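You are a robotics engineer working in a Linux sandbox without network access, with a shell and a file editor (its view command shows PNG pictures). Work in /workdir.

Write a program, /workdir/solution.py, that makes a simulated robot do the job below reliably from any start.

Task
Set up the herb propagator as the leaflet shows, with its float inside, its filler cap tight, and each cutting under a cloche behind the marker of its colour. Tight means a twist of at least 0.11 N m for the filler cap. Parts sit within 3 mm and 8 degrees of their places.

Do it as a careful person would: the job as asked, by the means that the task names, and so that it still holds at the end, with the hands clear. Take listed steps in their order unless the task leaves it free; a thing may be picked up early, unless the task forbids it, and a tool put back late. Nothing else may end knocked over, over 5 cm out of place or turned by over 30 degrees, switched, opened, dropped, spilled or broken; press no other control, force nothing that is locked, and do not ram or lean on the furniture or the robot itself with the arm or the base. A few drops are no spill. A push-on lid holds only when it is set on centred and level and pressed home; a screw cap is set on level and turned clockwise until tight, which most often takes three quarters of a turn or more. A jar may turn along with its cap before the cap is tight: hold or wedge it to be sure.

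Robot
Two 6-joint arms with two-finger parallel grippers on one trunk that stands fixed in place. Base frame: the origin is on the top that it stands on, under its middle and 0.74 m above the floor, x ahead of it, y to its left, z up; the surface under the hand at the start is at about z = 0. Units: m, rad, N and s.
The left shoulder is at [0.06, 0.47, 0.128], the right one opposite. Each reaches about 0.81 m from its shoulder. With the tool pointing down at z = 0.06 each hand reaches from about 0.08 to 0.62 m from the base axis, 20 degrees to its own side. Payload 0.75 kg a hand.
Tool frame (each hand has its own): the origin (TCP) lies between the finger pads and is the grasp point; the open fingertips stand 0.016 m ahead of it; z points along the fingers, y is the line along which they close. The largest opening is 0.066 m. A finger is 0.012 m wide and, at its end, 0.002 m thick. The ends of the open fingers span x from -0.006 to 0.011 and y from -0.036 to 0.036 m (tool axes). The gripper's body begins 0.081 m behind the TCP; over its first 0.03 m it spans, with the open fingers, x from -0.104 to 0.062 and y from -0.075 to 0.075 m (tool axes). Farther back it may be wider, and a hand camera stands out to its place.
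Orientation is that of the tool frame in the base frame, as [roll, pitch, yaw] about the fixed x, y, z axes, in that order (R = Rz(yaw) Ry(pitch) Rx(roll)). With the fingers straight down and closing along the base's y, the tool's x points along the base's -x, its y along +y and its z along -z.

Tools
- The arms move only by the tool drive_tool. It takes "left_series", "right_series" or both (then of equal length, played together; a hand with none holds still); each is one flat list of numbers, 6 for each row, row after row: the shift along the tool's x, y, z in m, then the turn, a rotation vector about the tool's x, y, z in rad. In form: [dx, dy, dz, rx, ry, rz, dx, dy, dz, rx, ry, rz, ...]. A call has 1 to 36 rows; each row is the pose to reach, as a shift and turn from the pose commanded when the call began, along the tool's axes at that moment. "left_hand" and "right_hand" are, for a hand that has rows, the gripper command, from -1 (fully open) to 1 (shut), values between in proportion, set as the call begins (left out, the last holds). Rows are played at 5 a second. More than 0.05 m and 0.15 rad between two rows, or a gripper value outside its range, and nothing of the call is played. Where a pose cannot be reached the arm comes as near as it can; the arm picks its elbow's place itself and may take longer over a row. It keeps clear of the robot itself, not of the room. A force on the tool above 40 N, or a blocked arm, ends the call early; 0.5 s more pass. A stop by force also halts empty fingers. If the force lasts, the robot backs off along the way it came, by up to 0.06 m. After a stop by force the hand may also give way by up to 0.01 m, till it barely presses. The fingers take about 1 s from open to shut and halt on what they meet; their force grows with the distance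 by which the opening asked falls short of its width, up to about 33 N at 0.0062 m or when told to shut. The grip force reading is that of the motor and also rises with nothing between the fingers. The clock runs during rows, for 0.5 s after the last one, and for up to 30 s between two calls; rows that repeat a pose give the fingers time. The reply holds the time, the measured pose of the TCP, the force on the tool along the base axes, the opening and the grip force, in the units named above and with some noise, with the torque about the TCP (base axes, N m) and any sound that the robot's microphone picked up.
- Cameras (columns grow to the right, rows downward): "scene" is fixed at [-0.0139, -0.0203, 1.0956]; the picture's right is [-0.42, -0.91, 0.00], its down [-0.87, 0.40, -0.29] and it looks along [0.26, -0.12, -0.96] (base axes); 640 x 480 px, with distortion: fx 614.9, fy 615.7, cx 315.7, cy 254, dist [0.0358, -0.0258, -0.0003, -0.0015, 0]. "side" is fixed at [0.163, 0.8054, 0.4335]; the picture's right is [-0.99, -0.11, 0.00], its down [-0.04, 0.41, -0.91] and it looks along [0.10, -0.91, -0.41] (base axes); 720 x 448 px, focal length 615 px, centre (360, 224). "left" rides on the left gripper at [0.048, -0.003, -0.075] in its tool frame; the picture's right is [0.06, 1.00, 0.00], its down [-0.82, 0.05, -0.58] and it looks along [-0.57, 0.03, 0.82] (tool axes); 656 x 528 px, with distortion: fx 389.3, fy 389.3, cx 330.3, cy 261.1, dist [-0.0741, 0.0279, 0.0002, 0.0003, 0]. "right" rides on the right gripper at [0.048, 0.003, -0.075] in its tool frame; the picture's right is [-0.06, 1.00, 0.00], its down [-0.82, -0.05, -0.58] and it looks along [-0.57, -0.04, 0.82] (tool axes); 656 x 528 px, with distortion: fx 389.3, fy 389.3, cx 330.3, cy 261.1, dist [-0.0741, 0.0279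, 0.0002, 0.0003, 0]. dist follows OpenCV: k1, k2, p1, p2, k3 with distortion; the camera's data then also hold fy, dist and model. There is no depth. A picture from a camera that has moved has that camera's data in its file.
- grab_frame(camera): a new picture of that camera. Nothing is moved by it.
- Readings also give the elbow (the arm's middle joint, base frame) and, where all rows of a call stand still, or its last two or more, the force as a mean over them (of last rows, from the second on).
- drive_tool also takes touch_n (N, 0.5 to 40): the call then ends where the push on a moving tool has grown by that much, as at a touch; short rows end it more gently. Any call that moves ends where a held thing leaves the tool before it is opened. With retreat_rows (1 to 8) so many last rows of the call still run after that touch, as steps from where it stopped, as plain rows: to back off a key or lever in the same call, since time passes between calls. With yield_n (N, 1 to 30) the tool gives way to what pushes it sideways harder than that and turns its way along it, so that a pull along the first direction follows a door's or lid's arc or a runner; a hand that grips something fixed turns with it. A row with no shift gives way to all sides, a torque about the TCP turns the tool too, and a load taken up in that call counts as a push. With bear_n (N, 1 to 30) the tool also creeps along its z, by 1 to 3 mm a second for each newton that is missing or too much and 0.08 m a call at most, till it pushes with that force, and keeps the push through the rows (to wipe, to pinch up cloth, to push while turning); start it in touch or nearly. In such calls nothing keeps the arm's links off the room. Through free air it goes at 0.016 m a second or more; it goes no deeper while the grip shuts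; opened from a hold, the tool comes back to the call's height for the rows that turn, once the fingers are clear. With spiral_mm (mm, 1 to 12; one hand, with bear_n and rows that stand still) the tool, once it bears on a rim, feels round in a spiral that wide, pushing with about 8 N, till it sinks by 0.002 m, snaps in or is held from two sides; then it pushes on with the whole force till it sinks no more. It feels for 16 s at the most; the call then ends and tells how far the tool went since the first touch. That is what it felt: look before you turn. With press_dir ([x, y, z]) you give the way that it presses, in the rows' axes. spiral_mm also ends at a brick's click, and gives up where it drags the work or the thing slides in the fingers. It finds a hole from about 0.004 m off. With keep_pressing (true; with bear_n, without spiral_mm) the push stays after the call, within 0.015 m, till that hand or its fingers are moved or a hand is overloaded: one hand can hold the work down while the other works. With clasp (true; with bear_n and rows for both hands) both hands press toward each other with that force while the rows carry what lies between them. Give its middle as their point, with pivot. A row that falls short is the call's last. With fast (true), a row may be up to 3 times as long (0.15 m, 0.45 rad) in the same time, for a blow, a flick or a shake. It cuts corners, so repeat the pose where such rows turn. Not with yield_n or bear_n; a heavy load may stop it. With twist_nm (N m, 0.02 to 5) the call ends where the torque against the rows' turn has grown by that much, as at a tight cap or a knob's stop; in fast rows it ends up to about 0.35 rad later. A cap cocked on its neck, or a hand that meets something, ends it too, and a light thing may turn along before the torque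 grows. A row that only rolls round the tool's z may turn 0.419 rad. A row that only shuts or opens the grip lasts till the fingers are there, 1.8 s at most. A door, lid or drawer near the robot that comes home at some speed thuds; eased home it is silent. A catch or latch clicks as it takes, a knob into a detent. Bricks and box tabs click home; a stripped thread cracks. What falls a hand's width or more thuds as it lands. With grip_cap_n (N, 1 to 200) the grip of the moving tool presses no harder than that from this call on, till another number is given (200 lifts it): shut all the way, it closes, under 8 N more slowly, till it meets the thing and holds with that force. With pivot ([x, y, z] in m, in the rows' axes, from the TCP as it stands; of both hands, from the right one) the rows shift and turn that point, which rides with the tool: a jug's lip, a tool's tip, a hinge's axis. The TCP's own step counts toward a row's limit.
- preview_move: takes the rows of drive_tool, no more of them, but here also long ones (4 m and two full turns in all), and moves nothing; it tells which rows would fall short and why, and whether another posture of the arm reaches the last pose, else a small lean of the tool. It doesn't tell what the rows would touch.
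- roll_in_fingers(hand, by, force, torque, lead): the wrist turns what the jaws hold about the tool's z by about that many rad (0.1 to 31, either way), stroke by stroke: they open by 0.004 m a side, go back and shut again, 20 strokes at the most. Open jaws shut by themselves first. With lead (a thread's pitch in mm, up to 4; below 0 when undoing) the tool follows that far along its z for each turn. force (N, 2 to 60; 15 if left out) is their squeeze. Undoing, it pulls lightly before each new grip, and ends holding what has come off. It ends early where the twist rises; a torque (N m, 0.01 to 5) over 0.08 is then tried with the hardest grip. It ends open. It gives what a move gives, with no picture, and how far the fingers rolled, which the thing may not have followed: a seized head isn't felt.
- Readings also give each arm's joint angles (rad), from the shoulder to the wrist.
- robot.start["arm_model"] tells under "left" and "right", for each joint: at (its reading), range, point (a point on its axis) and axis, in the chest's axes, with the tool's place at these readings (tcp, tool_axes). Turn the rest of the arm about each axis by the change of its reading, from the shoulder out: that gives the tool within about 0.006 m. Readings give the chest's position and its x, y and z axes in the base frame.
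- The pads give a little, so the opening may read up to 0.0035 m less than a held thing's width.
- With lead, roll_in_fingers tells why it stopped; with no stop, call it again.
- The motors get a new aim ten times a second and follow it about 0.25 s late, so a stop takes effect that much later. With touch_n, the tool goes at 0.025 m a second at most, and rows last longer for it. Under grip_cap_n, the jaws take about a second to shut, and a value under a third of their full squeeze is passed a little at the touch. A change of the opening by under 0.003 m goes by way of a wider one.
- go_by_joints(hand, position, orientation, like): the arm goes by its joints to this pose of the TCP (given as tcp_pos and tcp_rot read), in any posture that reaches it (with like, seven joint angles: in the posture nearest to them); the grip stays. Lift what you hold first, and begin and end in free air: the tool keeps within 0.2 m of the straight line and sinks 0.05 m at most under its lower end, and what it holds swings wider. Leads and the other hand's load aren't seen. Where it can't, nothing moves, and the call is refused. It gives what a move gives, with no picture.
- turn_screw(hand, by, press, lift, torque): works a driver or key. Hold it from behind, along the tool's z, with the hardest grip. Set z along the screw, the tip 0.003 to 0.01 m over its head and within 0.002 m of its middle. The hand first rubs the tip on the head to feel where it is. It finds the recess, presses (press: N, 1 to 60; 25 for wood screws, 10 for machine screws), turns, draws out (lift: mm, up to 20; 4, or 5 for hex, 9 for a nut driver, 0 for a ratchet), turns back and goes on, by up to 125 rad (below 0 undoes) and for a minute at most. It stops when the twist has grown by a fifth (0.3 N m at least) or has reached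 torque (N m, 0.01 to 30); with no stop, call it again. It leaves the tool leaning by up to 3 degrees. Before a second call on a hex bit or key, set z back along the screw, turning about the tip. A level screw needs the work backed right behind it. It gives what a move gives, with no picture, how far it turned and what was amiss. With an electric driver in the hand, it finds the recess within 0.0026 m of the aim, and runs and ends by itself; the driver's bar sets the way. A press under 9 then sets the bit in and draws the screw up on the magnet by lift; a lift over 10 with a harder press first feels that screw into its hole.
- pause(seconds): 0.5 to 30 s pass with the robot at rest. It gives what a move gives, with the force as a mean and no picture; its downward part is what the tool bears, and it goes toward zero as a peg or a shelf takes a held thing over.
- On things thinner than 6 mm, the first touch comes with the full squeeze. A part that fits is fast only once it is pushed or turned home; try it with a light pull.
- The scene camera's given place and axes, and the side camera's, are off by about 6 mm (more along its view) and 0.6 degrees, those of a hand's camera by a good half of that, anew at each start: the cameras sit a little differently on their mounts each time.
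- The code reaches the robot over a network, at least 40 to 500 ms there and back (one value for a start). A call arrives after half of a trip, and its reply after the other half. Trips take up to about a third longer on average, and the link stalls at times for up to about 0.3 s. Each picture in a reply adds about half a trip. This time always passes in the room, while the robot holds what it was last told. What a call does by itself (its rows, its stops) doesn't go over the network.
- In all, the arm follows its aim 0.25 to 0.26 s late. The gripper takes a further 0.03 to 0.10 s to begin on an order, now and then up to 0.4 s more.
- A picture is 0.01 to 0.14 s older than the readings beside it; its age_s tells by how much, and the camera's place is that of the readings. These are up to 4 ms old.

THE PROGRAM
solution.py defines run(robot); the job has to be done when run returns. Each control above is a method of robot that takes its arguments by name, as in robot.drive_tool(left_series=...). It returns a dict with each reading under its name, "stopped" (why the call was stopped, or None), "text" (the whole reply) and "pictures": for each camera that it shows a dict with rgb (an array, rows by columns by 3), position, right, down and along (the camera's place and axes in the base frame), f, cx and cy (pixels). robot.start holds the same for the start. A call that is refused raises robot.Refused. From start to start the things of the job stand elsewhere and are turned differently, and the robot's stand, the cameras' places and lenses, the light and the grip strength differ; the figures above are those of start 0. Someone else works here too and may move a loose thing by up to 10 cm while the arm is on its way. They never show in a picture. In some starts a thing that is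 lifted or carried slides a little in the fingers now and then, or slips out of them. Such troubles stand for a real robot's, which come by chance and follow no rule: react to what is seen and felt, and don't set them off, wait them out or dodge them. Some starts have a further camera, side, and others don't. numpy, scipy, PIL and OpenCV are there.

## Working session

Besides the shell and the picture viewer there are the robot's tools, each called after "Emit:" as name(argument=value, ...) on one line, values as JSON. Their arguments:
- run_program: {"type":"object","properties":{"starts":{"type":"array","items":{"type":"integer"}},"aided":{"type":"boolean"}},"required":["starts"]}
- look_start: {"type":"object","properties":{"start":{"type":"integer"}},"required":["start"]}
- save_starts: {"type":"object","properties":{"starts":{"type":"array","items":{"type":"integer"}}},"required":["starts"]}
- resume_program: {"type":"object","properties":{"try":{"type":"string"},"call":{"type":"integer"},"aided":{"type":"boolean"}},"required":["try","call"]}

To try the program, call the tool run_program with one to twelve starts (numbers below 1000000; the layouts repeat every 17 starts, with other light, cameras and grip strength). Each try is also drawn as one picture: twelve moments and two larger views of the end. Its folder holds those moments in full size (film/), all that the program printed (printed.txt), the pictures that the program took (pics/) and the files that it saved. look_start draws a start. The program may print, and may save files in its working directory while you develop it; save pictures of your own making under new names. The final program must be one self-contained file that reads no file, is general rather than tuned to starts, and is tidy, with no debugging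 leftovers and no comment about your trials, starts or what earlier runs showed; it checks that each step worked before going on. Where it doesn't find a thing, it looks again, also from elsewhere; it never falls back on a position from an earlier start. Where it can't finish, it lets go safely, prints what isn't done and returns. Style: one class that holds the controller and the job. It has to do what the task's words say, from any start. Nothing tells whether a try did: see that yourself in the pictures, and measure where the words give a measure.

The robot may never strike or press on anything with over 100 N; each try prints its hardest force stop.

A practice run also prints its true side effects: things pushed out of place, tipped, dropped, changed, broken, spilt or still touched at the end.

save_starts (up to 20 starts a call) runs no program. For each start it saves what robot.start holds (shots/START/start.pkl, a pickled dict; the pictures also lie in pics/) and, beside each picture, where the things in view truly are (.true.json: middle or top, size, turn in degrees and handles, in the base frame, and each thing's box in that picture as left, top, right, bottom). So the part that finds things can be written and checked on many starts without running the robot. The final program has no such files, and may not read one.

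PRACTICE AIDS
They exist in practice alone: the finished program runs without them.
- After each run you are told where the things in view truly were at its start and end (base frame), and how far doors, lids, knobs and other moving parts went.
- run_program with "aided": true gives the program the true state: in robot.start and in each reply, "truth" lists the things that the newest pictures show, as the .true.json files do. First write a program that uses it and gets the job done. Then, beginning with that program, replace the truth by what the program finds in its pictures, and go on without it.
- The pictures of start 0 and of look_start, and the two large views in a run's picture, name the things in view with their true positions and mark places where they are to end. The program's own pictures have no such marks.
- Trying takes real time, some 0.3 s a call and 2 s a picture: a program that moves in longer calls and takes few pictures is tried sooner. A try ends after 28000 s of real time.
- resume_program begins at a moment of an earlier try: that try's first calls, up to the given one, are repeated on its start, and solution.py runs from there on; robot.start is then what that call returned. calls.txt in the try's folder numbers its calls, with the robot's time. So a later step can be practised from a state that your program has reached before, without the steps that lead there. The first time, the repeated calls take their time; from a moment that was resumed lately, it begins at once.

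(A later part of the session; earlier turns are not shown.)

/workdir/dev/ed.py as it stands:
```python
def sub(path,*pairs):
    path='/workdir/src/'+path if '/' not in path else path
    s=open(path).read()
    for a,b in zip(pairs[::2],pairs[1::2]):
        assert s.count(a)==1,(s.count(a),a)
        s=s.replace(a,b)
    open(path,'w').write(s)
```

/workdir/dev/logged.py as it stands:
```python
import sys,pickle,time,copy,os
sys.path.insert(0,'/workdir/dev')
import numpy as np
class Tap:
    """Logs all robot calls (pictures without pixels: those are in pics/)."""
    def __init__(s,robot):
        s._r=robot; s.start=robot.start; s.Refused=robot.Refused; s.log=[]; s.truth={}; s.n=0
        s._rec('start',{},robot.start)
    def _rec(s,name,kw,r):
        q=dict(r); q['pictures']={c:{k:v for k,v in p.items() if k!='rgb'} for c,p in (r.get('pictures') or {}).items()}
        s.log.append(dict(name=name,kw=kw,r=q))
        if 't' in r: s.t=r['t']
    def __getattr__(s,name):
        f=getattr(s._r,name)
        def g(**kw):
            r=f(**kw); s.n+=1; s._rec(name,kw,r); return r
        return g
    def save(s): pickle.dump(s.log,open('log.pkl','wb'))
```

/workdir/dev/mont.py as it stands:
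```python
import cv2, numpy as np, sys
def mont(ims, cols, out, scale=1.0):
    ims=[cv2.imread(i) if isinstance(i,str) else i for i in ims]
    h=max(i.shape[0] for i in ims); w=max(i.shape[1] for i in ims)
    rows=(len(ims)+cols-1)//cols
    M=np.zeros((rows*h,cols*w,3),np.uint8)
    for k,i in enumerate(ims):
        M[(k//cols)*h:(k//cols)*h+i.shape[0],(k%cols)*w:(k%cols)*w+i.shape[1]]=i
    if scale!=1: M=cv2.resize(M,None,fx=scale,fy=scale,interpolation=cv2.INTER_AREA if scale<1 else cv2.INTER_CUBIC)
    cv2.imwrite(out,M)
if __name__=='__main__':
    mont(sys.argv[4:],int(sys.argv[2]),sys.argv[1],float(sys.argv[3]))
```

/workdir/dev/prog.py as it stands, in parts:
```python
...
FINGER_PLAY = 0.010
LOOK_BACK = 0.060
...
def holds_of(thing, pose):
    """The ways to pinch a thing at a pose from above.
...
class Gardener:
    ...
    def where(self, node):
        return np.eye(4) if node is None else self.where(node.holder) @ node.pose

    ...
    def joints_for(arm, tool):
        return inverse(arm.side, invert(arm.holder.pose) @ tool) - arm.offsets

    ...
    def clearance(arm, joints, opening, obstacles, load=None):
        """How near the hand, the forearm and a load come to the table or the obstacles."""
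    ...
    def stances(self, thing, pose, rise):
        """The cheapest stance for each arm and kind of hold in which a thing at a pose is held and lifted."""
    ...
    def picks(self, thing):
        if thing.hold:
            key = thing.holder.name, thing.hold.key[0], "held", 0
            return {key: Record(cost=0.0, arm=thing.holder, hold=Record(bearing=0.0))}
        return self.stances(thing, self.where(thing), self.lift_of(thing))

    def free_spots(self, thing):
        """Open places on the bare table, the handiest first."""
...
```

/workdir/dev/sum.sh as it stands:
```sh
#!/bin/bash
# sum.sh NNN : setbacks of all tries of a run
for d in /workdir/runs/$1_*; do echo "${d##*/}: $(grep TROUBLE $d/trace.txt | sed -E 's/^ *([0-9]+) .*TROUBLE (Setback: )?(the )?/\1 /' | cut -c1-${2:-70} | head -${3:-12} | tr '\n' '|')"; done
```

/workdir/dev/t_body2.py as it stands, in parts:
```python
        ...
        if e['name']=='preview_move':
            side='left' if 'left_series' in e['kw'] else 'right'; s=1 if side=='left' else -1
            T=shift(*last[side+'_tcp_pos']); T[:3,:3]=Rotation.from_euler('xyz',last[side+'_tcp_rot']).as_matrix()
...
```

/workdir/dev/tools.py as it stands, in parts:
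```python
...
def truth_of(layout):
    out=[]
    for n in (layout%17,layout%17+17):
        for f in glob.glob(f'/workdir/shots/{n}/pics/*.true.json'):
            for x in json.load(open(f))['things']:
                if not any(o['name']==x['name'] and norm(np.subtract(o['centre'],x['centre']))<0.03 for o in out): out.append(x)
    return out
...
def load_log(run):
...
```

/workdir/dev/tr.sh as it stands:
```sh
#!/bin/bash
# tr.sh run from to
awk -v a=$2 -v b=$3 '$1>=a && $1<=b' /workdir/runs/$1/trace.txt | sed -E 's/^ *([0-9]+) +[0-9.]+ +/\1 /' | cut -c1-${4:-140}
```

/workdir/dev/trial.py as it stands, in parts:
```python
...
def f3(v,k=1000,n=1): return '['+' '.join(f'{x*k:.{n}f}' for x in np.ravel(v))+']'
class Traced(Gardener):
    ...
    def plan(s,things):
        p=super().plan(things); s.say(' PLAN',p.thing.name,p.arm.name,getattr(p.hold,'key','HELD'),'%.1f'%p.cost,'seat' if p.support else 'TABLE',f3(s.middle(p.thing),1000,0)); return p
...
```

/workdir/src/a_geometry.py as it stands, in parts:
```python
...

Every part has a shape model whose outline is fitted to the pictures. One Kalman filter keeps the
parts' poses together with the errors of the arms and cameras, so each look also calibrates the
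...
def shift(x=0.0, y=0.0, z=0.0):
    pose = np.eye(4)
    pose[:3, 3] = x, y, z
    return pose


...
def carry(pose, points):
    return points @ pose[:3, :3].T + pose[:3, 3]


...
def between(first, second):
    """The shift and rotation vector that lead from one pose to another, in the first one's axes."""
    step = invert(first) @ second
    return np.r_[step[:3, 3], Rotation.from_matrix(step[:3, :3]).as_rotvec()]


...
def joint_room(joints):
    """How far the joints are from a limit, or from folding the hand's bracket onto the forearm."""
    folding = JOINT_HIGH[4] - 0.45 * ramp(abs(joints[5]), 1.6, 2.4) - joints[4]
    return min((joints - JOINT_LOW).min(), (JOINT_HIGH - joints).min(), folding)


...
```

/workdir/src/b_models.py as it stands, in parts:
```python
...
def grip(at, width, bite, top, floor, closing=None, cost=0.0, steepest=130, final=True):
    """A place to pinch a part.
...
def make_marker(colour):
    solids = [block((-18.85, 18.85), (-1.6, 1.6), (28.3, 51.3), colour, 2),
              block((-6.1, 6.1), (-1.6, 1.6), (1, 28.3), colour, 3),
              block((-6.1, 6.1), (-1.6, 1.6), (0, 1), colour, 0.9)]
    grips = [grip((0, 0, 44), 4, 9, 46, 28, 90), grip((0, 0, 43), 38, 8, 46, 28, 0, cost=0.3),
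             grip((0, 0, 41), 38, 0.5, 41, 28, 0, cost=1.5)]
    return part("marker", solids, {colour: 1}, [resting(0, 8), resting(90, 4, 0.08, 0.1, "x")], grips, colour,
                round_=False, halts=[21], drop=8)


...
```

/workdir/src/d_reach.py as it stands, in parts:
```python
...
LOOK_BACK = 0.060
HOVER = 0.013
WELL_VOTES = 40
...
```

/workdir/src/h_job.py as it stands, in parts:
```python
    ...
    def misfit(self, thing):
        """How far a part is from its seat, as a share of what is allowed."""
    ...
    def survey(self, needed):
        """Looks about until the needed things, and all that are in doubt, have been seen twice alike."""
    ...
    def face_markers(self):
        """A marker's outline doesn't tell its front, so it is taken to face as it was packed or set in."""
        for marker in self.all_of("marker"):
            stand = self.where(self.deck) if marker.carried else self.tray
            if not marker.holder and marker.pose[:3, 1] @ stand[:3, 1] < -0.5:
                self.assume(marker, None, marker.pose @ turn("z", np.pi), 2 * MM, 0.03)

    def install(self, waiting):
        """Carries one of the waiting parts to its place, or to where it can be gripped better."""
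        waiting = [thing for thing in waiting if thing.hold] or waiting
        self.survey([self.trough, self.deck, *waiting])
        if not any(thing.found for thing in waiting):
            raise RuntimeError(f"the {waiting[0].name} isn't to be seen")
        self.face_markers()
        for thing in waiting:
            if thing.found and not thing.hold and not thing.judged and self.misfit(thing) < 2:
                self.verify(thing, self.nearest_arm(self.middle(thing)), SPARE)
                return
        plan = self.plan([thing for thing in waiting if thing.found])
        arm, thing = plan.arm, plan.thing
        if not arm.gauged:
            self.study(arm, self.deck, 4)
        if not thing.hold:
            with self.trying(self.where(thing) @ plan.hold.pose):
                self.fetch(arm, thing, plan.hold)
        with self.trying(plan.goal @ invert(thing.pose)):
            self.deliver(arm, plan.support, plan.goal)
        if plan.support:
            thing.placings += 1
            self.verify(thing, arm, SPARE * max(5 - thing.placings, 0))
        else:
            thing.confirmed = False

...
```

View /workdir/tmp/m.png

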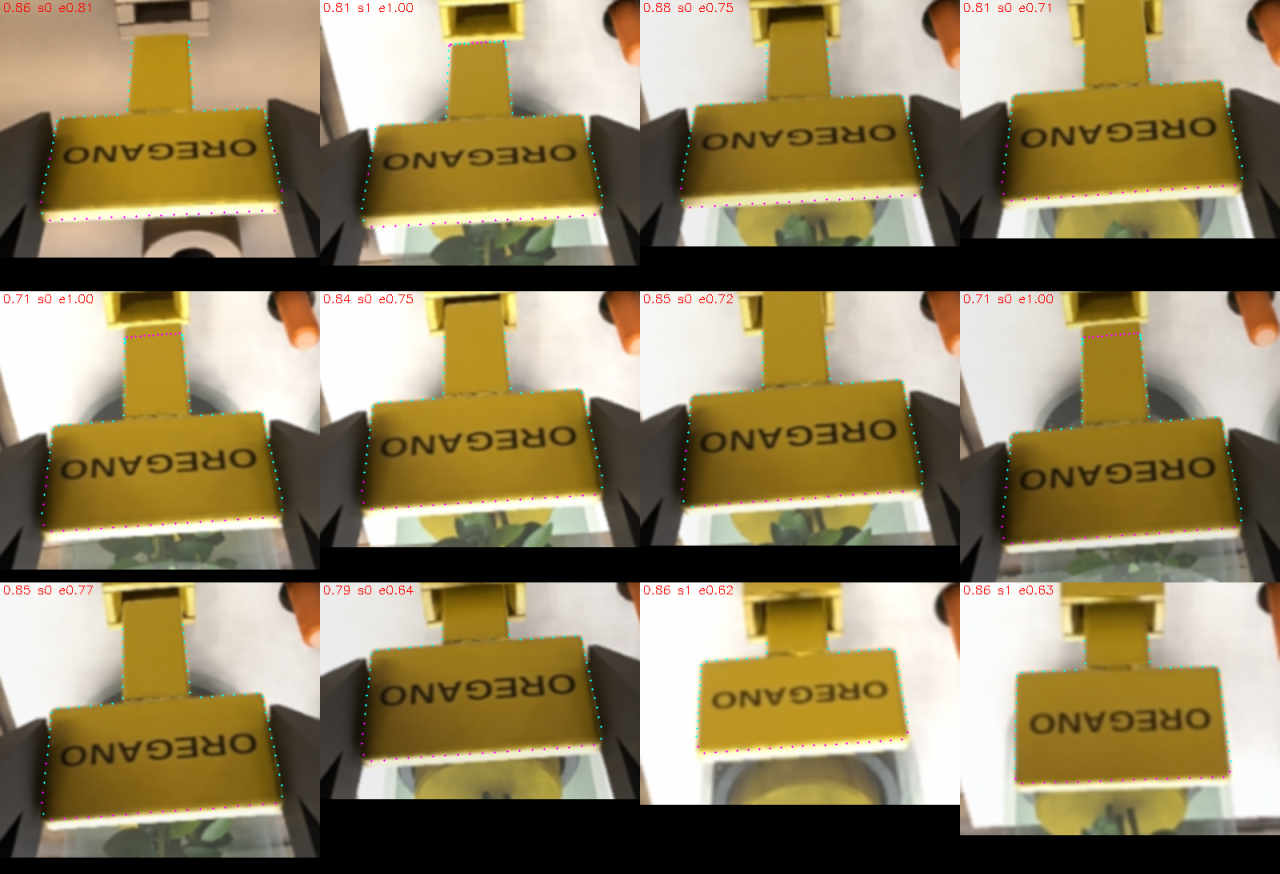

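```bash
cd /workdir/dev && python - <<'EOF'
from ed import sub
sub('b_models.py','(0, 1), colour, 0.9)','(0, 1), colour, 0.6)')
sub('d_reach.py','HOVER = 0.013','HOVER = 0.020')
sub('h_job.py',
'''        waiting = [thing for thing in waiting if thing.hold] or waiting
        self.survey([self.trough, self.deck, *waiting])
        if not any(thing.found for thing in waiting):
            raise RuntimeError(f"the {waiting[0].name} isn't to be seen")
        self.face_markers()
        for thing in waiting:
            if thing.found and not thing.hold and not thing.judged and self.misfit(thing) < 2:
''','''        waiting = [thing for thing in waiting if thing.hold] or waiting
        self.survey([self.trough, self.deck, *waiting])
        found = [thing for thing in waiting if thing.found]
        if not found:
            raise RuntimeError(f"the {waiting[0].name} isn't to be seen")
        self.face_markers()
        for thing in found:
            if not thing.hold and not thing.judged and self.misfit(thing) < 2:
''',
'plan = self.plan([thing for thing in waiting if thing.found])','plan = self.plan([thing for thing in found if thing.carried] or found)',
'''or to where it can be gripped better."""''','''or to where it can be gripped better.

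        One that has been handled comes first, as it may be in the way of the others.
        """''')
EOF
../build.sh; cat t_plan.py; python - <<'EOF'
from trial import *
g=Traced.__new__(Traced); g.__dict__.update(pickle.load(open('/workdir/runs/027_start108/state/907.pkl','rb')))
m=[t for t in g.things if t.name=='yellow marker'][0]
print(f3(g.where(m)[:3,3]),f3(between(np.eye(4),g.where(m))[3:],57.3))
P=g.picks(m); print('picks',{k:round(v.cost,1) for k,v in P.items()})
sup,seats=g.seats(m)
for s,c in seats:
    print(f3((g.where(sup)@s)[:3,3]),{k:round(v.cost,1) for k,v in g.stances(m,g.where(sup)@s,.034).items()})
print(list(g.free_spots(m)))
EOF
```

```text
from tools import *
import multiprocessing as mp, os
def world(n):
    f=f'/workdir/tmp/world{n}.pkl'
    run=[r for r in SURVEYS if r.endswith(f'start{n}')][0]; r=Replay(run); g=Gardener(r)
    if not os.path.exists(f):
        keep={}
        for cam in r.frames(g):
            g.look(cam)
            for i,t in enumerate(g.things):
                if t.found: keep[i]=g.where(t)
        pickle.dump(keep,open(f,'wb')); g=Gardener(r)
    for i,P in pickle.load(open(f,'rb')).items():
        t=g.things[i]; g.assume(t,None,P,MM,.01); t.found=t.confirmed=True
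    for i,e in errors(g,truth_start(n)).items():
        if norm(e[0])<.02: g.things[i].pose=shift(*-e[0])@g.things[i].pose
    for a in g.arms: g.set_joints(a,a.home)
    [g.note_board(b) for b in BOARDS]; g.trough.installed=True
    return g
def simulate(g):
    out=[]
    for kind in ('float','deck','cap','pot','cutting','cloche','marker'):
        for _ in range(7):
            W=[t for t in g.all_of(kind) if not t.installed]
            if not W: break
            try: p=g.plan(W)
            except RuntimeError as e:
                t=W[0]; out.append(f'!!{t.name}'); s,seats=g.seats(t); g.assume(t,s,seats[0][0],MM,.01); t.installed=True; continue
            out.append(f"{p.thing.name[:2] if p.thing.colour else ''}{kind[:3]}:{p.arm.name[0]}{p.hold.key[0] or ''}/{p.hold.key[1]}={p.cost:.1f}{'' if p.support else '>T'}")
            g.assume(p.thing,p.support,invert(g.where(p.support))@p.goal,MM,.01); p.thing.installed=p.support is not None
    return out
def one(n):
    g=world(n); t0=time.time(); out=simulate(g)
    return f'{n} {time.time()-t0:.0f}s '+' '.join(o for o in out if '!' in o or '>' in o or float(o.split('=')[1])>1.0)
if __name__=='__main__':
    with mp.Pool(2) as p:
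        for x in p.imap(one,[int(a) for a in sys.argv[1:]] or [int(r.split('start')[1]) for r in SURVEYS]): print(x,flush=True)
[247.0 -162.8 9.6] [-0.1 -0.8 -89.4]
picks {('right', 1, 0, 1): np.float64(0.2), ('right', 1, -10, 1): np.float64(0.2), ('right', 1, 0, 0): np.float64(0.2), ('right', 1, -10, 0): np.float64(0.2), ('right', 1, -20, 1): np.float64(0.4), ('right', 1, 10, 1): np.float64(0.4), ('right', 1, 10, 0): np.float64(0.4), ('right', 1, -30, 1): np.float64(0.6), ('right', 0, 0, 1): np.float64(2.1), ('right', 0, -10, 1): np.float64(2.1), ('right', 0, 0, 0): np.float64(2.1), ('right', 0, 10, 0): np.float64(2.2), ('right', 1, -40, 1): np.float64(0.8), ('right', 0, -20, 1): np.float64(2.2), ('right', 0, 20, 0): np.float64(2.1), ('right', 1, 20, 1): np.float64(0.7), ('right', 1, 20, 0): np.float64(0.8), ('right', 1, -20, 0): np.float64(0.8), ('right', 2, 0, 1): np.float64(0.8), ('right', 2, -10, 1): np.float64(0.8), ('right', 2, 0, 0): np.float64(0.8), ('right', 0, -10, 0): np.float64(2.4), ('right', 1, -50, 1): np.float64(1.0), ('right', 2, -10, 0): np.float64(0.8), ('right', 1, 30, 1): np.float64(0.9), ('right', 2, -20, 1): np.float64(0.9), ('right', 1, 30, 0): np.float64(0.9), ('right', 1, 40, 1): np.float64(1.0), ('right', 1, 50, 0): np.float64(1.0), ('right', 1, 40, 0): np.float64(1.0), ('right', 2, -30, 1): np.float64(1.0), ('right', 2, 10, 1): np.float64(1.0), ('right', 0, -30, 1): np.float64(2.6), ('right', 0, 30, 0): np.float64(2.6), ('right', 2, 10, 0): np.float64(1.1), ('right', 1, -60, 1): np.float64(1.2), ('right', 0, 50, 0): np.float64(2.7), ('right', 0, -50, 1): np.float64(2.8), ('right', 2, -40, 1): np.float64(1.2), ('right', 1, 50, 1): np.float64(1.3), ('right', 0, 40, 0): np.float64(2.9), ('right', 0, -40, 1): np.float64(2.9), ('right', 2, 20, 1):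 np.float64(1.3), ('right', 2, 20, 0): np.float64(1.4), ('right', 1, -30, 0): np.float64(1.5), ('right', 2, -20, 0): np.float64(1.4), ('right', 2, -50, 1): np.float64(1.5), ('right', 0, -60, 1): np.float64(3.0), ('right', 2, 30, 1): np.float64(1.5), ('right', 2, 40, 1): np.float64(1.5), ('right', 2, 50, 0): np.float64(1.5), ('right', 2, 30, 0): np.float64(1.5), ('right', 2, 40, 0): np.float64(1.5), ('right', 0, -20, 0): np.float64(3.1), ('right', 2, -60, 1): np.float64(1.7), ('right', 1, 60, 1): np.float64(4.3), ('right', 2, 50, 1): np.float64(1.9), ('right', 2, 60, 1): np.float64(4.5)}
[267.9 136.2 68.6] {('left', 1, 0, 0): np.float64(0.6), ('left', 1, 0, 1): np.float64(0.5), ('left', 1, -10, 0): np.float64(1.0), ('left', 1, -10, 1): np.float64(0.3), ('left', 1, -20, 0): np.float64(1.5), ('left', 1, -20, 1): np.float64(0.3), ('left', 1, 10, 0): np.float64(0.5), ('left', 1, 10, 1): np.float64(1.1), ('left', 1, -30, 0): np.float64(2.3), ('left', 0, 0, 1): np.float64(2.1), ('left', 0, 10, 1): np.float64(2.1), ('left', 0, -10, 1): np.float64(2.1), ('left', 0, -20, 1): np.float64(2.1), ('left', 1, 20, 0): np.float64(0.7), ('left', 1, 20, 1): np.float64(1.9), ('left', 1, -30, 1): np.float64(0.8), ('left', 2, 0, 0): np.float64(0.9), ('left', 2, 0, 1): np.float64(0.9), ('left', 2, -10, 0): np.float64(1.5), ('left', 2, -10, 1): np.float64(0.8), ('left', 0, 20, 1): np.float64(2.3), ('left', 1, 30, 0): np.float64(0.9), ('left', 2, -20, 0): np.float64(2.0), ('left', 2, -20, 1): np.float64(0.9), ('left', 1, 30, 1): np.float64(2.7), ('left', 1, 50, 0): np.float64(1.0), ('left', 1, 40, 0): np.float64(1.0), ('left', 2, -30, 0): np.float64(3.0), ('left', 0, -30, 1): np.float64(2.6), ('left', 2, 10, 0): np.float64(1.0), ('left', 2, 10, 1): np.float64(1.7), ('left', 1, 60, 0): np.float64(1.3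), ('left', 2, 20, 0): np.float64(1.4), ('left', 2, 20, 1): np.float64(2.5), ('left', 1, -40, 1): np.float64(1.4), ('left', 2, -30, 1): np.float64(1.4), ('left', 0, 30, 0): np.float64(3.0), ('left', 2, 30, 0): np.float64(1.5), ('left', 2, 30, 1): np.float64(3.4), ('left', 2, 50, 0): np.float64(1.5), ('left', 2, 40, 0): np.float64(1.5), ('left', 0, 20, 0): np.float64(3.1), ('left', 2, 60, 0): np.float64(2.0), ('left', 2, -40, 1): np.float64(2.0)}
[267.9 136.2 68.6] {('left', 1, 0, 1): np.float64(0.6), ('left', 1, 0, 0): np.float64(0.5), ('left', 1, -10, 1): np.float64(1.0), ('left', 1, -10, 0): np.float64(0.3), ('left', 1, -20, 1): np.float64(1.5), ('left', 1, -20, 0): np.float64(0.3), ('left', 1, 10, 1): np.float64(0.5), ('left', 1, 10, 0): np.float64(1.1), ('left', 1, -30, 1): np.float64(2.3), ('left', 0, 0, 0): np.float64(2.1), ('left', 0, 10, 0): np.float64(2.1), ('left', 0, -10, 0): np.float64(2.1), ('left', 0, -20, 0): np.float64(2.1), ('left', 1, 20, 1): np.float64(0.7), ('left', 1, 20, 0): np.float64(1.9), ('left', 1, -30, 0): np.float64(0.8), ('left', 2, 0, 1): np.float64(0.9), ('left', 2, 0, 0): np.float64(0.9), ('left', 2, -10, 1): np.float64(1.5), ('left', 2, -10, 0): np.float64(0.8), ('left', 0, 20, 0): np.float64(2.3), ('left', 1, 30, 1): np.float64(0.9), ('left', 2, -20, 1): np.float64(2.0), ('left', 2, -20, 0): np.float64(0.9), ('left', 1, 30, 0): np.float64(2.7), ('left', 1, 50, 1): np.float64(1.0), ('left', 1, 40, 1): np.float64(1.0), ('left', 2, -30, 1): np.float64(3.0), ('left', 0, -30, 0): np.float64(2.6), ('left', 2, 10, 1): np.float64(1.0), ('left', 2, 10, 0): np.float64(1.7), ('left', 1, 60, 1): np.float64(1.3), ('left', 2, 20, 1): np.float64(1.4), ('left', 2, 20, 0): np.float64(2.5), ('left', 1, -40, 0): np.float64(1.4), ('left', 2, -30, 0): np.float64(1.4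), ('left', 0, 30, 1): np.float64(3.0), ('left', 2, 30, 1): np.float64(1.5), ('left', 2, 30, 0): np.float64(3.4), ('left', 2, 50, 1): np.float64(1.5), ('left', 2, 40, 1): np.float64(1.5), ('left', 0, 20, 1): np.float64(3.1), ('left', 2, 60, 1): np.float64(2.0), ('left', 2, -40, 0): np.float64(2.0)}
[array([ 0.1 , -0.16]), array([0.4 , 0.54]), array([ 0.3 , -0.46]), array([0.08, 0.12]), array([0.44, 0.14]), array([0.08, 0.24]), array([ 0.14, -0.04]), array([ 0.54, -0.3 ]), array([ 0.14, -0.28]), array([0.52, 0.5 ]), array([0.28, 0.56]), array([ 0.54, -0.18]), array([ 0.5 , -0.04]), array([0.54, 0.22]), array([ 0.38, -0.56]), array([0.54, 0.34]), array([ 0.22, -0.56]), array([0.56, 0.1 ])]
```

```bash
cd /workdir/dev && for d in ../runs/*; do n=${d##*start}; [[ $n =~ ^[0-9]+$ ]] && (( n % 17 == 6 )) && echo $d $(grep "PLAN.*marker" $d/trace.txt 2>/dev/null| grep -v HELD | cut -c18-70 | tr '\n' '|'); done; python - <<'EOF'
from trial import *
for snap in (734,864,907):
    f=max(int(x[:-4]) for x in os.listdir('/workdir/runs/027_start108/state') if int(x[:-4])<=snap)
    g=Traced.__new__(Traced); g.__dict__.update(pickle.load(open(f'/workdir/runs/027_start108/state/{f}.pkl','rb')))
    m=[t for t in g.things if t.name=='yellow marker'][0]
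    sup,seats=g.seats(m)
    print(f,{k:round(float(v.cost),1) for k,v in g.stances(m,g.where(sup)@seats[0][0],.041).items() if k[0]=='right'})
P=g.where(sup)@seats[0][0]; arm=g.arms[1]
for h in holds_of(m,P):
    tool=P@h.pose; js=[g.joints_for(arm,t) for t in (tool,tool@shift(z=-LOOK_BACK),shift(z=.041)@tool)]
    r=[joint_room(j) for j in js]
    if min(r)>-.0: print(h.key,f3(r,1,2),{t.name:round(1e3*g.clearance(arm,js[0],h.grip.width+FINGER_PLAY,carry(g.where(t),t.shape.skin))) for t in g.things if t.installed and g.clearance(arm,js[0],h.grip.width+FINGER_PLAY,carry(g.where(t),t.shape.skin))<.01})
EOF
```

```text
../runs/004_start6
../runs/026_start108
../runs/027_start108 red marker right (1, -10, 0) 1.2 seat [246 -238 35]| blue marker right (1, -20, 0) 2.4 seat [248 -313 36]|
733 {}
864 {}
907 {}
(0, -60, 0) [0.47 0.60 0.51] {'deck': 6, 'blue cutting': 0, 'red marker': 7, 'blue marker': -9, 'cloche': 9, 'cap': 2}
(0, -50, 0) [0.45 0.59 0.48] {'blue cutting': 9, 'blue marker': 0, 'cloche': -12}
(0, -40, 0) [0.40 0.53 0.37] {'cloche': -3}
(0, 40, 1) [0.41 0.54 0.39] {'red marker': 1, 'cloche': 1}
(0, 50, 1) [0.46 0.59 0.49] {'deck': 7, 'red cutting': 10, 'blue cutting': 7, 'red marker': -19, 'blue marker': 9, 'pot': 10, 'cloche': 1}
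(0, 60, 1) [0.47 0.60 0.51] {'trough': 5, 'deck': -12, 'red cutting': 10, 'blue cutting': -2, 'red marker': -23, 'blue marker': -1, 'pot': 5, 'cloche': 1, 'cap': 2}
(1, -60, 0) [0.40 0.52 0.44] {'yellow cutting': 8, 'cloche': -7}
(1, -50, 0) [0.39 0.51 0.41] {'cloche': -3}
(1, -40, 0) [0.34 0.43 0.23] {'cloche': -1}
(1, 40, 1) [0.34 0.44 0.25] {'cloche': 0}
(1, 50, 1) [0.39 0.51 0.41] {'cloche': -2}
(1, 60, 1) [0.40 0.52 0.44] {'cloche': -7}
(2, -60, 0) [0.41 0.53 0.45] {'cloche': -4}
(2, -50, 0) [0.40 0.52 0.43] {'cloche': -3}
(2, -40, 0) [0.35 0.44 0.25] {'cloche': -1}
(2, 40, 1) [0.35 0.45 0.27] {'cloche': 1}
(2, 50, 1) [0.40 0.52 0.43] {'cloche': -2}
(2, 60, 1) [0.41 0.53 0.46] {'cloche': -4}
```

```bash
cd /workdir/runs && grep -H "TROUBLE" */trace.txt | grep "slipped\|held thing" | while IFS= read -r l; do f=${l%%:*}; n=$(echo "${l#*:}" | awk '{print $1}'); p=$(awk -v n=$n '$1<=n && /PLAN/' $f | tail -1 | cut -c18-55); q=$(awk -v n=$n '$1<=n && /fingers|advance|travel/' $f | tail -1 | awk '{print $1,$3,$4}');  nx=$(awk -v n=$n '$1>n && /PLAN/' $f | head -1 | cut -c18-75); echo "${f%/*} $n [$q] $p => $nx"; done; grep -l "PLAN.*marker.*(2," */trace.txt; ls -d 0[12]*_start* | sed 's/_start/:/' | awk -F: '{printf "%s:%d ", $1, $2%17}'
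```

```text
018_start16 87 [84 fingers 0.0]  deck left (0, 0, 180) 0.2 seat [399 3 =>  deck left (0, 0, 180) 0.2 seat [415 316 39]
020_start11 96 [93 fingers 0.0]  float left (0, 40, 0) 2.9 seat [172 4 =>  float left (1, -100, 0) 7.8 TABLE [222 361 16]
020_start11 153 [140 travel l]  float left (1, -100, 0) 7.8 TABLE [22 =>  float left (1, -60, 0) 2.8 seat [279 557 12]
021_start15 95 [90 fingers 0.0]  deck left (0, 0, 1) 0.1 seat [401 281 =>  deck left (0, 0, 1) 1.8 seat [391 275 40]
025_start32 156 [151 fingers 0.0]  cap left (0, -10, 0) 0.1 seat [286 36 =>  cap left (0, -10, 0) 0.1 seat [304 361 14]
025_start32 332 [327 fingers 0.0]  pot right (0, 0, 0) 0.1 seat [511 -31 =>  pot right (0, -40, 0) 1.0 seat [143 -190 22]
025_start56 342 [336 travel r]  pot right (0, -90, 0) 3.4 TABLE [527  =>  pot right (0, 30, 0) 1.6 seat [382 -508 25]
026_start103 518 [513 fingers 0.0]  cloche left (0, 0, 0) 0.0 seat [192 2 =>  cloche left (0, 0, 0) 0.0 seat [175 284 48]
026_start104 428 [423 fingers 0.0]  red cutting right (0, 30, 0) 2.0 seat =>  red cutting right (0, 40, 0) 2.4 seat [434 -216 27]
026_start113 118 [115 fingers 0.0]  float left (0, 40, 0) 4.0 seat [170 4 =>  float left (0, 20, 0) 4.0 seat [171 413 46]
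027_start113 81 [81 TROUBLE Setback:]  float left (0, 30, 0) 1.3 seat [171 4 =>  float left (0, -20, 0) 2.7 seat [172 414 46]
027_start113 111 [108 fingers 0.0]  float left (0, 40, 0) 2.9 seat [172 4 =>  float left (1, 90, 0) 7.6 TABLE [232 364 17]
027_start113 173 [168 TROUBLE Setback:]  float left (0, -60, 0) 1.2 seat [384  =>  float left (0, -60, 0) 2.8 seat [386 573 16]
027_start113 194 [189 TROUBLE Setback:]  float left (0, -60, 0) 2.8 seat [386  =>  float left (0, -60, 0) 3.8 seat [386 571 14]
027_start120 505 [500 fingers 0.0]  cloche left (0, 0, 0) 0.0 seat [192 2 =>  cloche left (0, 0, 0) 0.0 seat [193 269 50]
021_start13/trace.txt
010:1 010:10 010:11 010:12 010:13 010:15 010:16 010:2 010:3 010:5 010:7 010:8 011:1 012:1 013:1 014:1 015:1 016:1 016:4 016:9 017:1 018:0 018:10 018:11 018:16 018:2 018:3 018:7 018:8 019:1 020:11 020:2 021:0 021:1 021:12 021:13 021:15 021:3 021:5 021:7 021:8 025:15 025:10 025:5 025:5 025:13 025:14 025:16 025:12 026:1 026:2 026:4 026:6 026:9 026:11 026:14 026:16 027:4 027:6 027:11 027:1 027:2 027:3 027:5 027:7 
```

```bash
cd /workdir/runs && grep -h "PLAN float" */trace.txt | grep -v HELD | awk '{print $6,$7}' | sort | uniq -c | tr '\n' ';'; echo; grep -H "PLAN float" */trace.txt | grep -E "\(0, -?(20|30|40)," | cut -c1-12,34-90 | grep -v "start113\|start11/"; grep "PLAN.*marker" 021_start13/trace.txt; cd ../dev; ./tr.sh 020_start11 88 97; ./tr.sh 026_start113 110 119; python - <<'EOF'
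from trial import *
L=load_log('027_start113')
for n in (81,109):
    print(L[n]['r']['text'][:260].replace('\n',' | ')); print(np.round(np.reshape(L[n]['kw']['left_series'],(-1,6)),3) if 'kw' in L[n] else L[n].keys())
ims=[cv2.imread(L[n]['r']['pictures']['left']['file']) for n in (70,73,88,101)]
mont(ims,2,'/workdir/tmp/m.png',.9)
EOF
```

```text
      5 (0, -10,;      4 (0, -20,;      3 (0, -60,;     37 (0, 0,;      1 (0, 10,;     17 (0, 20,;      5 (0, 30,;      6 (0, 40,;      1 (0, 50,;      1 (1, -100,;      1 (1, -60,;      1 (1, 60,;      1 (1, 90,;
018_start3/t PLAN float left (0, -20, 0) 0.2 seat [221 319 47]
021_start3/t PLAN float left (0, -20, 0) 0.2 seat [222 318 47]
027_start1228  PLAN float left (0, -20, 0) 0.2 seat [220 320 47]
 643  899.9  PLAN blue marker right (1, -20, 0) 2.7 seat [248 -314 33]
 682  950.2  PLAN yellow marker right (1, -20, 0) 2.7 seat [248 -164 34]
 695  978.9  PLAN red marker right (1, -20, 0) 2.8 seat [247 -239 34]
 732 1034.5  PLAN yellow marker right (1, -20, 1) 4.3 seat [248 -163 30]
 762 1074.3  PLAN yellow marker right HELD 5.0 seat [158 136 141]
 773 1083.4  PLAN yellow marker right HELD 6.9 seat [158 136 139]
 789 1097.2  PLAN yellow marker right HELD 8.4 seat [158 136 140]
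 801 1107.2  PLAN yellow marker right HELD 10.0 seat [157 134 140]
 831 1149.0  PLAN yellow marker left (2, -50, 0) 5.8 seat [212 168 2]
88 step l z98.5 miss [-0.5 1.3 -0.7] 0.5 F [0.3 0.5 0.9] w17.6 g0
89 step l z94.6 miss [0.7 -0.3 -1.2] 0.6 F [-0.2 -0.8 1.2] w17.6 g0
90 step l z91.1 miss [0.7 -0.5 -0.8] 0.3 F [2.1 2.3 -0.2] w17.6 g0
91 step l z88.0 miss [0.9 0.4 -0.1] 0.4 F [1.9 0.9 -0.5] w17.6 g0
92 step l z85.3 miss [0.4 0.2 -0.0] 0.2 F [2.2 0.6 1.2] w17.3 g0
92 advance left 0.3
93 fingers 0.0 -> 6.4 g23
94 ! drive_tool stopped in row 3 (left hand): the held thing left the tool; the commanded pose is now the measured one [] 
96 step l z114.0 miss [-2.2 1.6 -1.0] 0.7 F [0.3 0.1 0.4] w0.0 g23
96 TROUBLE Setback: the left arm's move was cut short (stopped in row 3 (left hand): the held thing left the tool).
96 == SNAP put the float in cpu 31
110 step l z96.7 miss [-0.8 -0.5 -1.1] 0.2 F [1.3 -0.2 0.2] w17.9 g0
111 step l z93.8 miss [1.2 0.9 0.6] 0.2 F [1.5 0.4 0.1] w17.9 g0
112 step l z90.7 miss [-0.8 -0.7 -0.2] 0.3 F [2.7 1.2 -0.2] w17.9 g0
113 step l z87.4 miss [1.4 -0.3 0.5] 0.2 F [0.4 0.7 1.5] w17.9 g0
114 step l z85.1 miss [0.8 0.1 0.2] 0.3 F [2.8 1.0 3.2] w17.4 g0
114 advance left 0.5
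115 fingers 0.0 -> 7.1 g20
116 ! drive_tool stopped in row 3 (left hand): the held thing left the tool; the commanded pose is now the measured one [] 
118 step l z114.2 miss [-1.8 0.9 0.0] 0.5 F [0.3 -0.6 0.3] w0.0 g20
118 TROUBLE Setback: the left arm's move was cut short (stopped in row 3 (left hand): the held thing left the tool).
118 == SNAP put the float in cpu 48
t: 161.5 | left_tcp_pos: [0.1803, 0.4086, 0.1182] | left_tcp_rot: [-3.079, -0.553, -2.522] | left_force: [1.5, 0.2, -1.7] | left_ft_torque: [0.03, -0.07, -0.01] | left_width: 0.0 | left_grasp_force: 0.0 | left_joint angles: [-0.051, -0.419, 0.0, 2.47, 0.344, 1.541, 0.497] | l
[[ 0.006 -0.003 -0.018  0.005 -0.014  0.007]
 [ 0.015 -0.004 -0.031  0.004 -0.013  0.013]]
t: 202.3 | left_tcp_pos: [0.1852, 0.4097, 0.1189] | left_tcp_rot: [-3.058, -0.726, -2.44] | left_force: [1.2, -0.2, 0.8] | left_ft_torque: [-0.05, 0.05, -0.02] | left_width: 0.0003 | left_grasp_force: 19.5 | left_joint angles: [-0.175, -0.302, 0.0, 2.452, 0.417, 1.606, 0.44
[[ 0.01  -0.003 -0.015  0.003 -0.01   0.009]
 [ 0.02  -0.003 -0.027  0.002 -0.008  0.013]]
```

View /workdir/tmp/m.png

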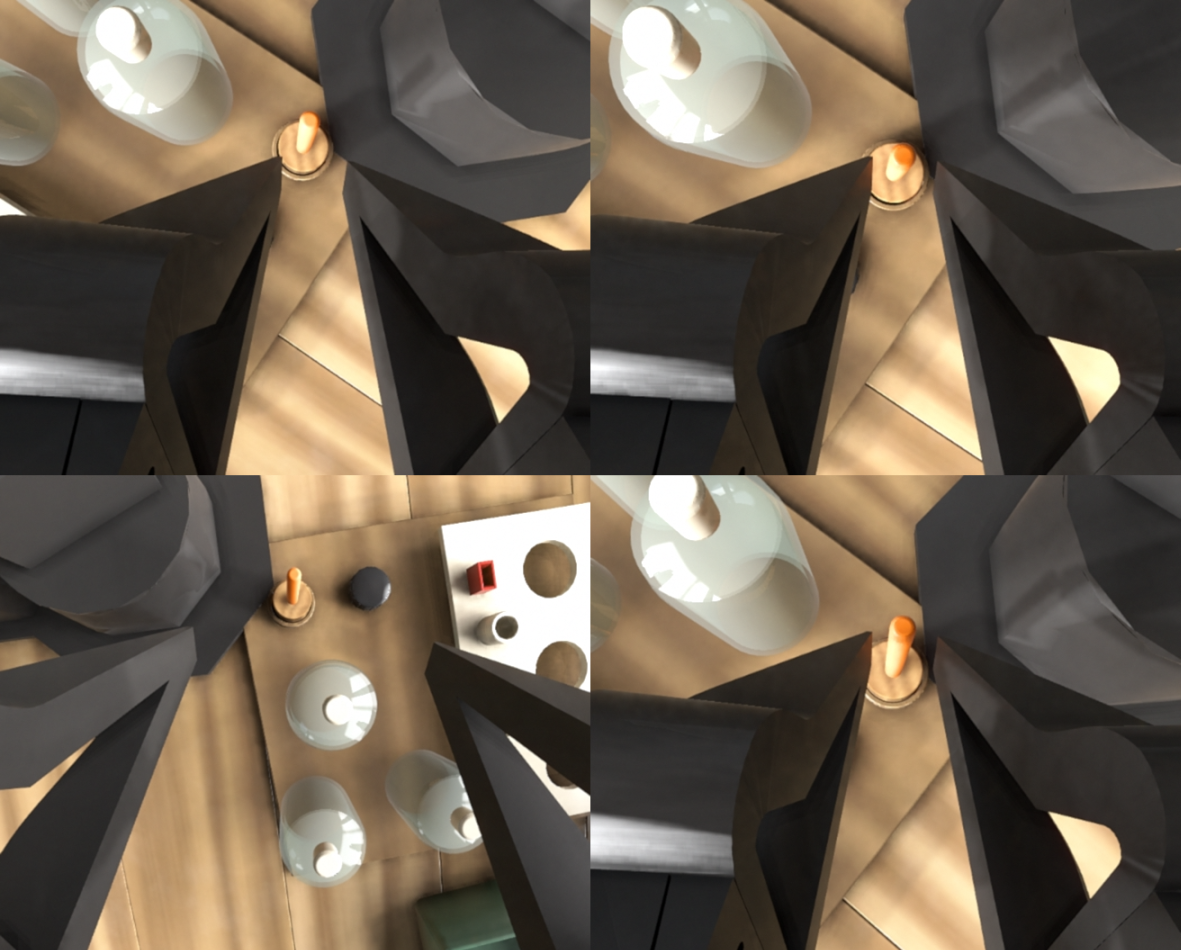

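```bash
cd /workdir/dev; ./tr.sh 021_start13 828 900 150 | head -70; ./sum.sh 021 50 30 | grep start13
```

```text
828 travel l [198 167 269] w65.1
829 look#177 left  deck:0.62/s1/e0.43X deck:0.74/s0/e0.40
830 travel l [209 187 149] w65.1
831 look#178 left  deck:0.59/s9/e0.32X deck:0.60/s0/e0.32X yellow marker:1.00/s1/e0.95 chg[0.1 -0.1 -2.6] tilt89.7 ERR[2.8 0.1 -0.4]-0
831 PLAN yellow marker left (2, -50, 0) 5.8 seat [212 168 2]
832 travel l [209 233 58] w48.2
834 look#179 left  yellow marker:0.96/s1/e0.95 chg[-0.2 -0.2 -0.3] tilt88.8 ERR[2.6 -0.1 -0.7]-1
835 step l z31.3 miss [0.7 -0.6 -0.5] 0.1 F [-1.5 1.8 1.3] w48.2 g0
836 step l z31.5 miss [0.8 -0.9 -0.3] 0.3 F [0.9 -1.4 -0.8] w48.2 g0
837 step l z30.2 miss [-0.8 1.6 -1.6] 0.4 F [2.2 -2.3 -1.8] w48.2 g0
838 step l z32.3 miss [0.7 0.1 0.5] 0.3 F [0.9 -0.3 -2.3] w48.2 g0
839 look#180 left  yellow marker:1.00/s2/e0.96 chg[-0.3 0.0 -0.3] tilt88.7 ERR[2.2 -0.1 -1.0]-1
840 step l z31.2 miss [0.3 0.7 -0.3] 0.4 F [1.0 -0.5 1.0] w48.2 g0
841 step l z25.9 miss [-1.1 0.5 -1.9] 0.4 F [-1.0 1.4 0.6] w48.2 g0
842 step l z23.7 miss [0.2 0.1 0.2] 0.3 F [-0.3 2.5 0.1] w48.2 g0
843 step l z19.9 miss [0.5 0.4 -0.4] 0.1 F [-1.2 2.1 -0.2] w48.2 g0
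844 step l z16.9 miss [-1.2 -0.5 0.1] 0.3 F [-2.4 3.8 2.4] w48.1 g0
845 step l z14.9 miss [0.9 -1.4 1.7] 0.9 F [-3.5 7.6 10.6] w48.3 g1
845 advance left 0.9
846 fingers 0.0 -> 37.0 g16
847 step l z40.4 miss [-1.6 0.9 -4.4] 0.3 F [-0.6 -0.4 -1.5] w37.2 g15
848 look#181 left  yellow marker:0.72/s1/e0.85 chg[0.2 0.7 -0.3] tilt88.7 ERR[2.6 0.5 -1.9]-1
849 travel l [160 151 149] w37.3
851 look#182 left  deck:0.83/s2/e0.17 yellow marker:0.39/s2/e1.00X yellow marker:0.74/s4/e0.96 yellow marker:0.20/s1/e0.86X yellow marker:0.52/s1/e1.0
852 step l z141.2 miss [-1.3 -1.2 0.8] 0.2 F [-1.3 1.9 -1.7] w37.3 g15
853 step l z140.7 miss [0.4 -0.4 0.4] 0.4 F [1.3 -3.4 0.0] w37.3 g16
854 step l z139.1 miss [1.3 1.1 -1.2] 0.1 F [0.8 -3.3 0.9] w37.3 g16
855 step l z139.3 miss [-0.1 1.0 -1.0] 0.5 F [-0.7 2.5 -0.8] w37.3 g16
856 step l z140.1 miss [-0.7 -0.3 -0.2] 0.3 F [-0.5 0.4 -2.0] w37.3 g15
857 look#183 left  deck:0.71/s6/e0.31 yellow marker:0.76/s1/e0.87 chg[-0.0 -0.5 -0.2] tilt0.6 ERR[3.6 1.9 2.1]-0
858 step l z141.0 miss [0.3 -0.9 0.4] 0.4 F [0.9 0.7 -2.8] w37.3 g15
859 step l z141.2 miss [0.2 -0.5 0.6] 0.3 F [0.4 -1.2 -2.1] w37.3 g15
860 step l z137.3 miss [-1.3 -0.5 0.6] 0.5 F [0.5 -0.2 0.9] w37.3 g16
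861 step l z132.0 miss [0.1 -0.4 -0.8] 0.2 F [-0.6 -1.5 2.1] w37.3 g16
862 step l z128.0 miss [0.2 -0.5 0.5] 0.2 F [-0.9 -0.4 1.4] w37.3 g16
863 step l z123.3 miss [-0.4 -0.9 -0.2] 0.4 F [0.7 -0.7 1.2] w37.3 g16
864 step l z121.8 miss [-0.4 -0.9 3.0] 0.4 F [0.9 0.8 11.0] w37.3 g16
864 advance left 3.7
865 look#184 left  deck:0.66/s5/e0.29X yellow marker:0.87/s0/e0.71 chg[0.0 -0.0 -0.2] tilt0.4 ERR[3.5 2.0 1.6]-2
866 fingers 47.3 -> 47.3 g0
867 step l z177.6 miss [-0.3 0.7 -3.3] 0.4 F [-0.7 0.0 -2.1] w47.3 g0
868 look#185 left  deck:0.70/s1/e0.41 yellow marker:0.77/s0/e0.73 chg[0.1 0.1 -0.3] tilt0.1 ERR[2.6 1.2 1.3]0
869 travel l [113 171 148] w66.0
870 look#186 left  deck:0.93/s5/e0.29 yellow marker:0.96/s0/e0.72 chg[-0.6 0.2 -0.6] tilt0.7 ERR[1.9 1.3 0.7]1
870 VERIFY yellow marker True [75.4 -39.5 1.1] rot [-1.1 0.5 179.7]
870 == SNAP check it all over cpu 138
873 travel l [317 52 206] w66.0
874 look#187 left  deck:0.85/s7/e0.27 cloche:0.78/s1/e0.87 chg[-0.0 -1.4 0.0] tilt0.3 ERR[3.0 0.8 -0.7]0
875 travel l [149 74 207] w66.0
876 look#188 left  deck:0.94/s1/e0.23 cloche:0.77/s0/e1.00 chg[-0.0 -0.5 -0.1] tilt0.1 ERR[2.6 1.5 -0.7]0
877 travel l [215 66 208] w66.0
878 look#189 left  deck:0.99/s0/e0.20 cloche:0.80/s0/e1.00 chg[0.2 -0.4 -0.0] tilt0.3 ERR[3.3 1.3 -0.8]0
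879 travel l [358 124 150] w66.0
880 look#190 left  deck:0.81/s2/e0.30 red marker:0.98/s1/e0.71 chg[-0.4 -0.7 0.7] tilt0.4 ERR[2.3 1.1 0.2]0
881 travel l [242 175 146] w66.0
882 look#191 left  deck:0.72/s1/e0.39 blue marker:0.94/s2/e0.68 chg[-0.0 -0.6 0.7] tilt0.7 ERR[2.6 1.0 -0.0]1
883 travel l [148 151 171] w66.0
884 look#192 left  deck:0.65/s0/e0.30X deck:0.67/s0/e0.31X yellow marker:0.92/s0/e0.71 chg[0.1 0.3 -0.2] tilt0.7 ERR[2.4 1.3 0.3]1
885 travel l [302 552 248] w66.0
885 TROUBLE The propagator is set up.
021_start13: 685 yellow marker isn't where it was.|759 yellow marker doesn't go into its place.|770 yellow marker doesn't go into its place.|786 yellow marker doesn't go into its place.|798 yellow marker doesn't go into its place.|824 yellow marker doesn't show in its place.|885 The propagator is set up.|grep: /workdir/runs/021_start1/trace.txt: No such file or directory
```

```bash
cd /workdir/dev; python - <<'EOF'
from tools import *
for n in range(17):
    T=truth_of(n); by=lambda k:[x for x in T if x['name']==k]
    f=lambda k:' '.join('(%d %d %d)'%(x['centre'][0]*1e3,x['centre'][1]*1e3,x['yaw']) for x in by(k)[:1])
    print(n,'trough',f('stoneware trough'),'basil m',f('basil marker'),'cap',f('filler cap'))
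EOF
```

```text
0 trough (263 -31 24) basil m (245 -340 -90) cap (291 317 -89)
1 trough (205 -10 10) basil m (182 -258 -96) cap (222 346 -86)
2 trough (293 148 -10) basil m (240 -171 -92) cap (295 467 -90)
3 trough (332 -52 -93) basil m (218 -335 -90) cap (282 317 -90)
4 trough (257 -7 176) basil m (195 -290 -90) cap (236 367 -90)
5 trough (199 42 47) basil m (245 -240 -90) cap (289 408 -89)
6 trough (261 50 112) basil m (245 -240 -90) cap (281 419 -89)
7 trough (230 -11 80) basil m (245 -290 -90) cap (291 358 -91)
8 trough (286 8 -92) basil m (195 -290 -90) cap (245 365 -90)
9 trough (237 -38 -14) basil m (229 -282 -97) cap (297 326 -144)
10 trough (276 22 177) basil m (195 -290 -90) cap (223 353 -84)
11 trough (320 40 -84) basil m (195 -240 -90) cap (233 417 -86)
12 trough (257 -4 -91) basil m (245 -290 -90) cap (295 365 -90)
13 trough (217 78 167) basil m (245 -240 -90) cap (295 415 -90)
14 trough (181 48 92) basil m (239 -224 -92) cap (298 403 -11)
15 trough (260 -7 117) basil m (245 -290 -90) cap (287 368 -91)
16 trough (265 21 -165) basil m (245 -240 -90) cap (290 410 -91)
```

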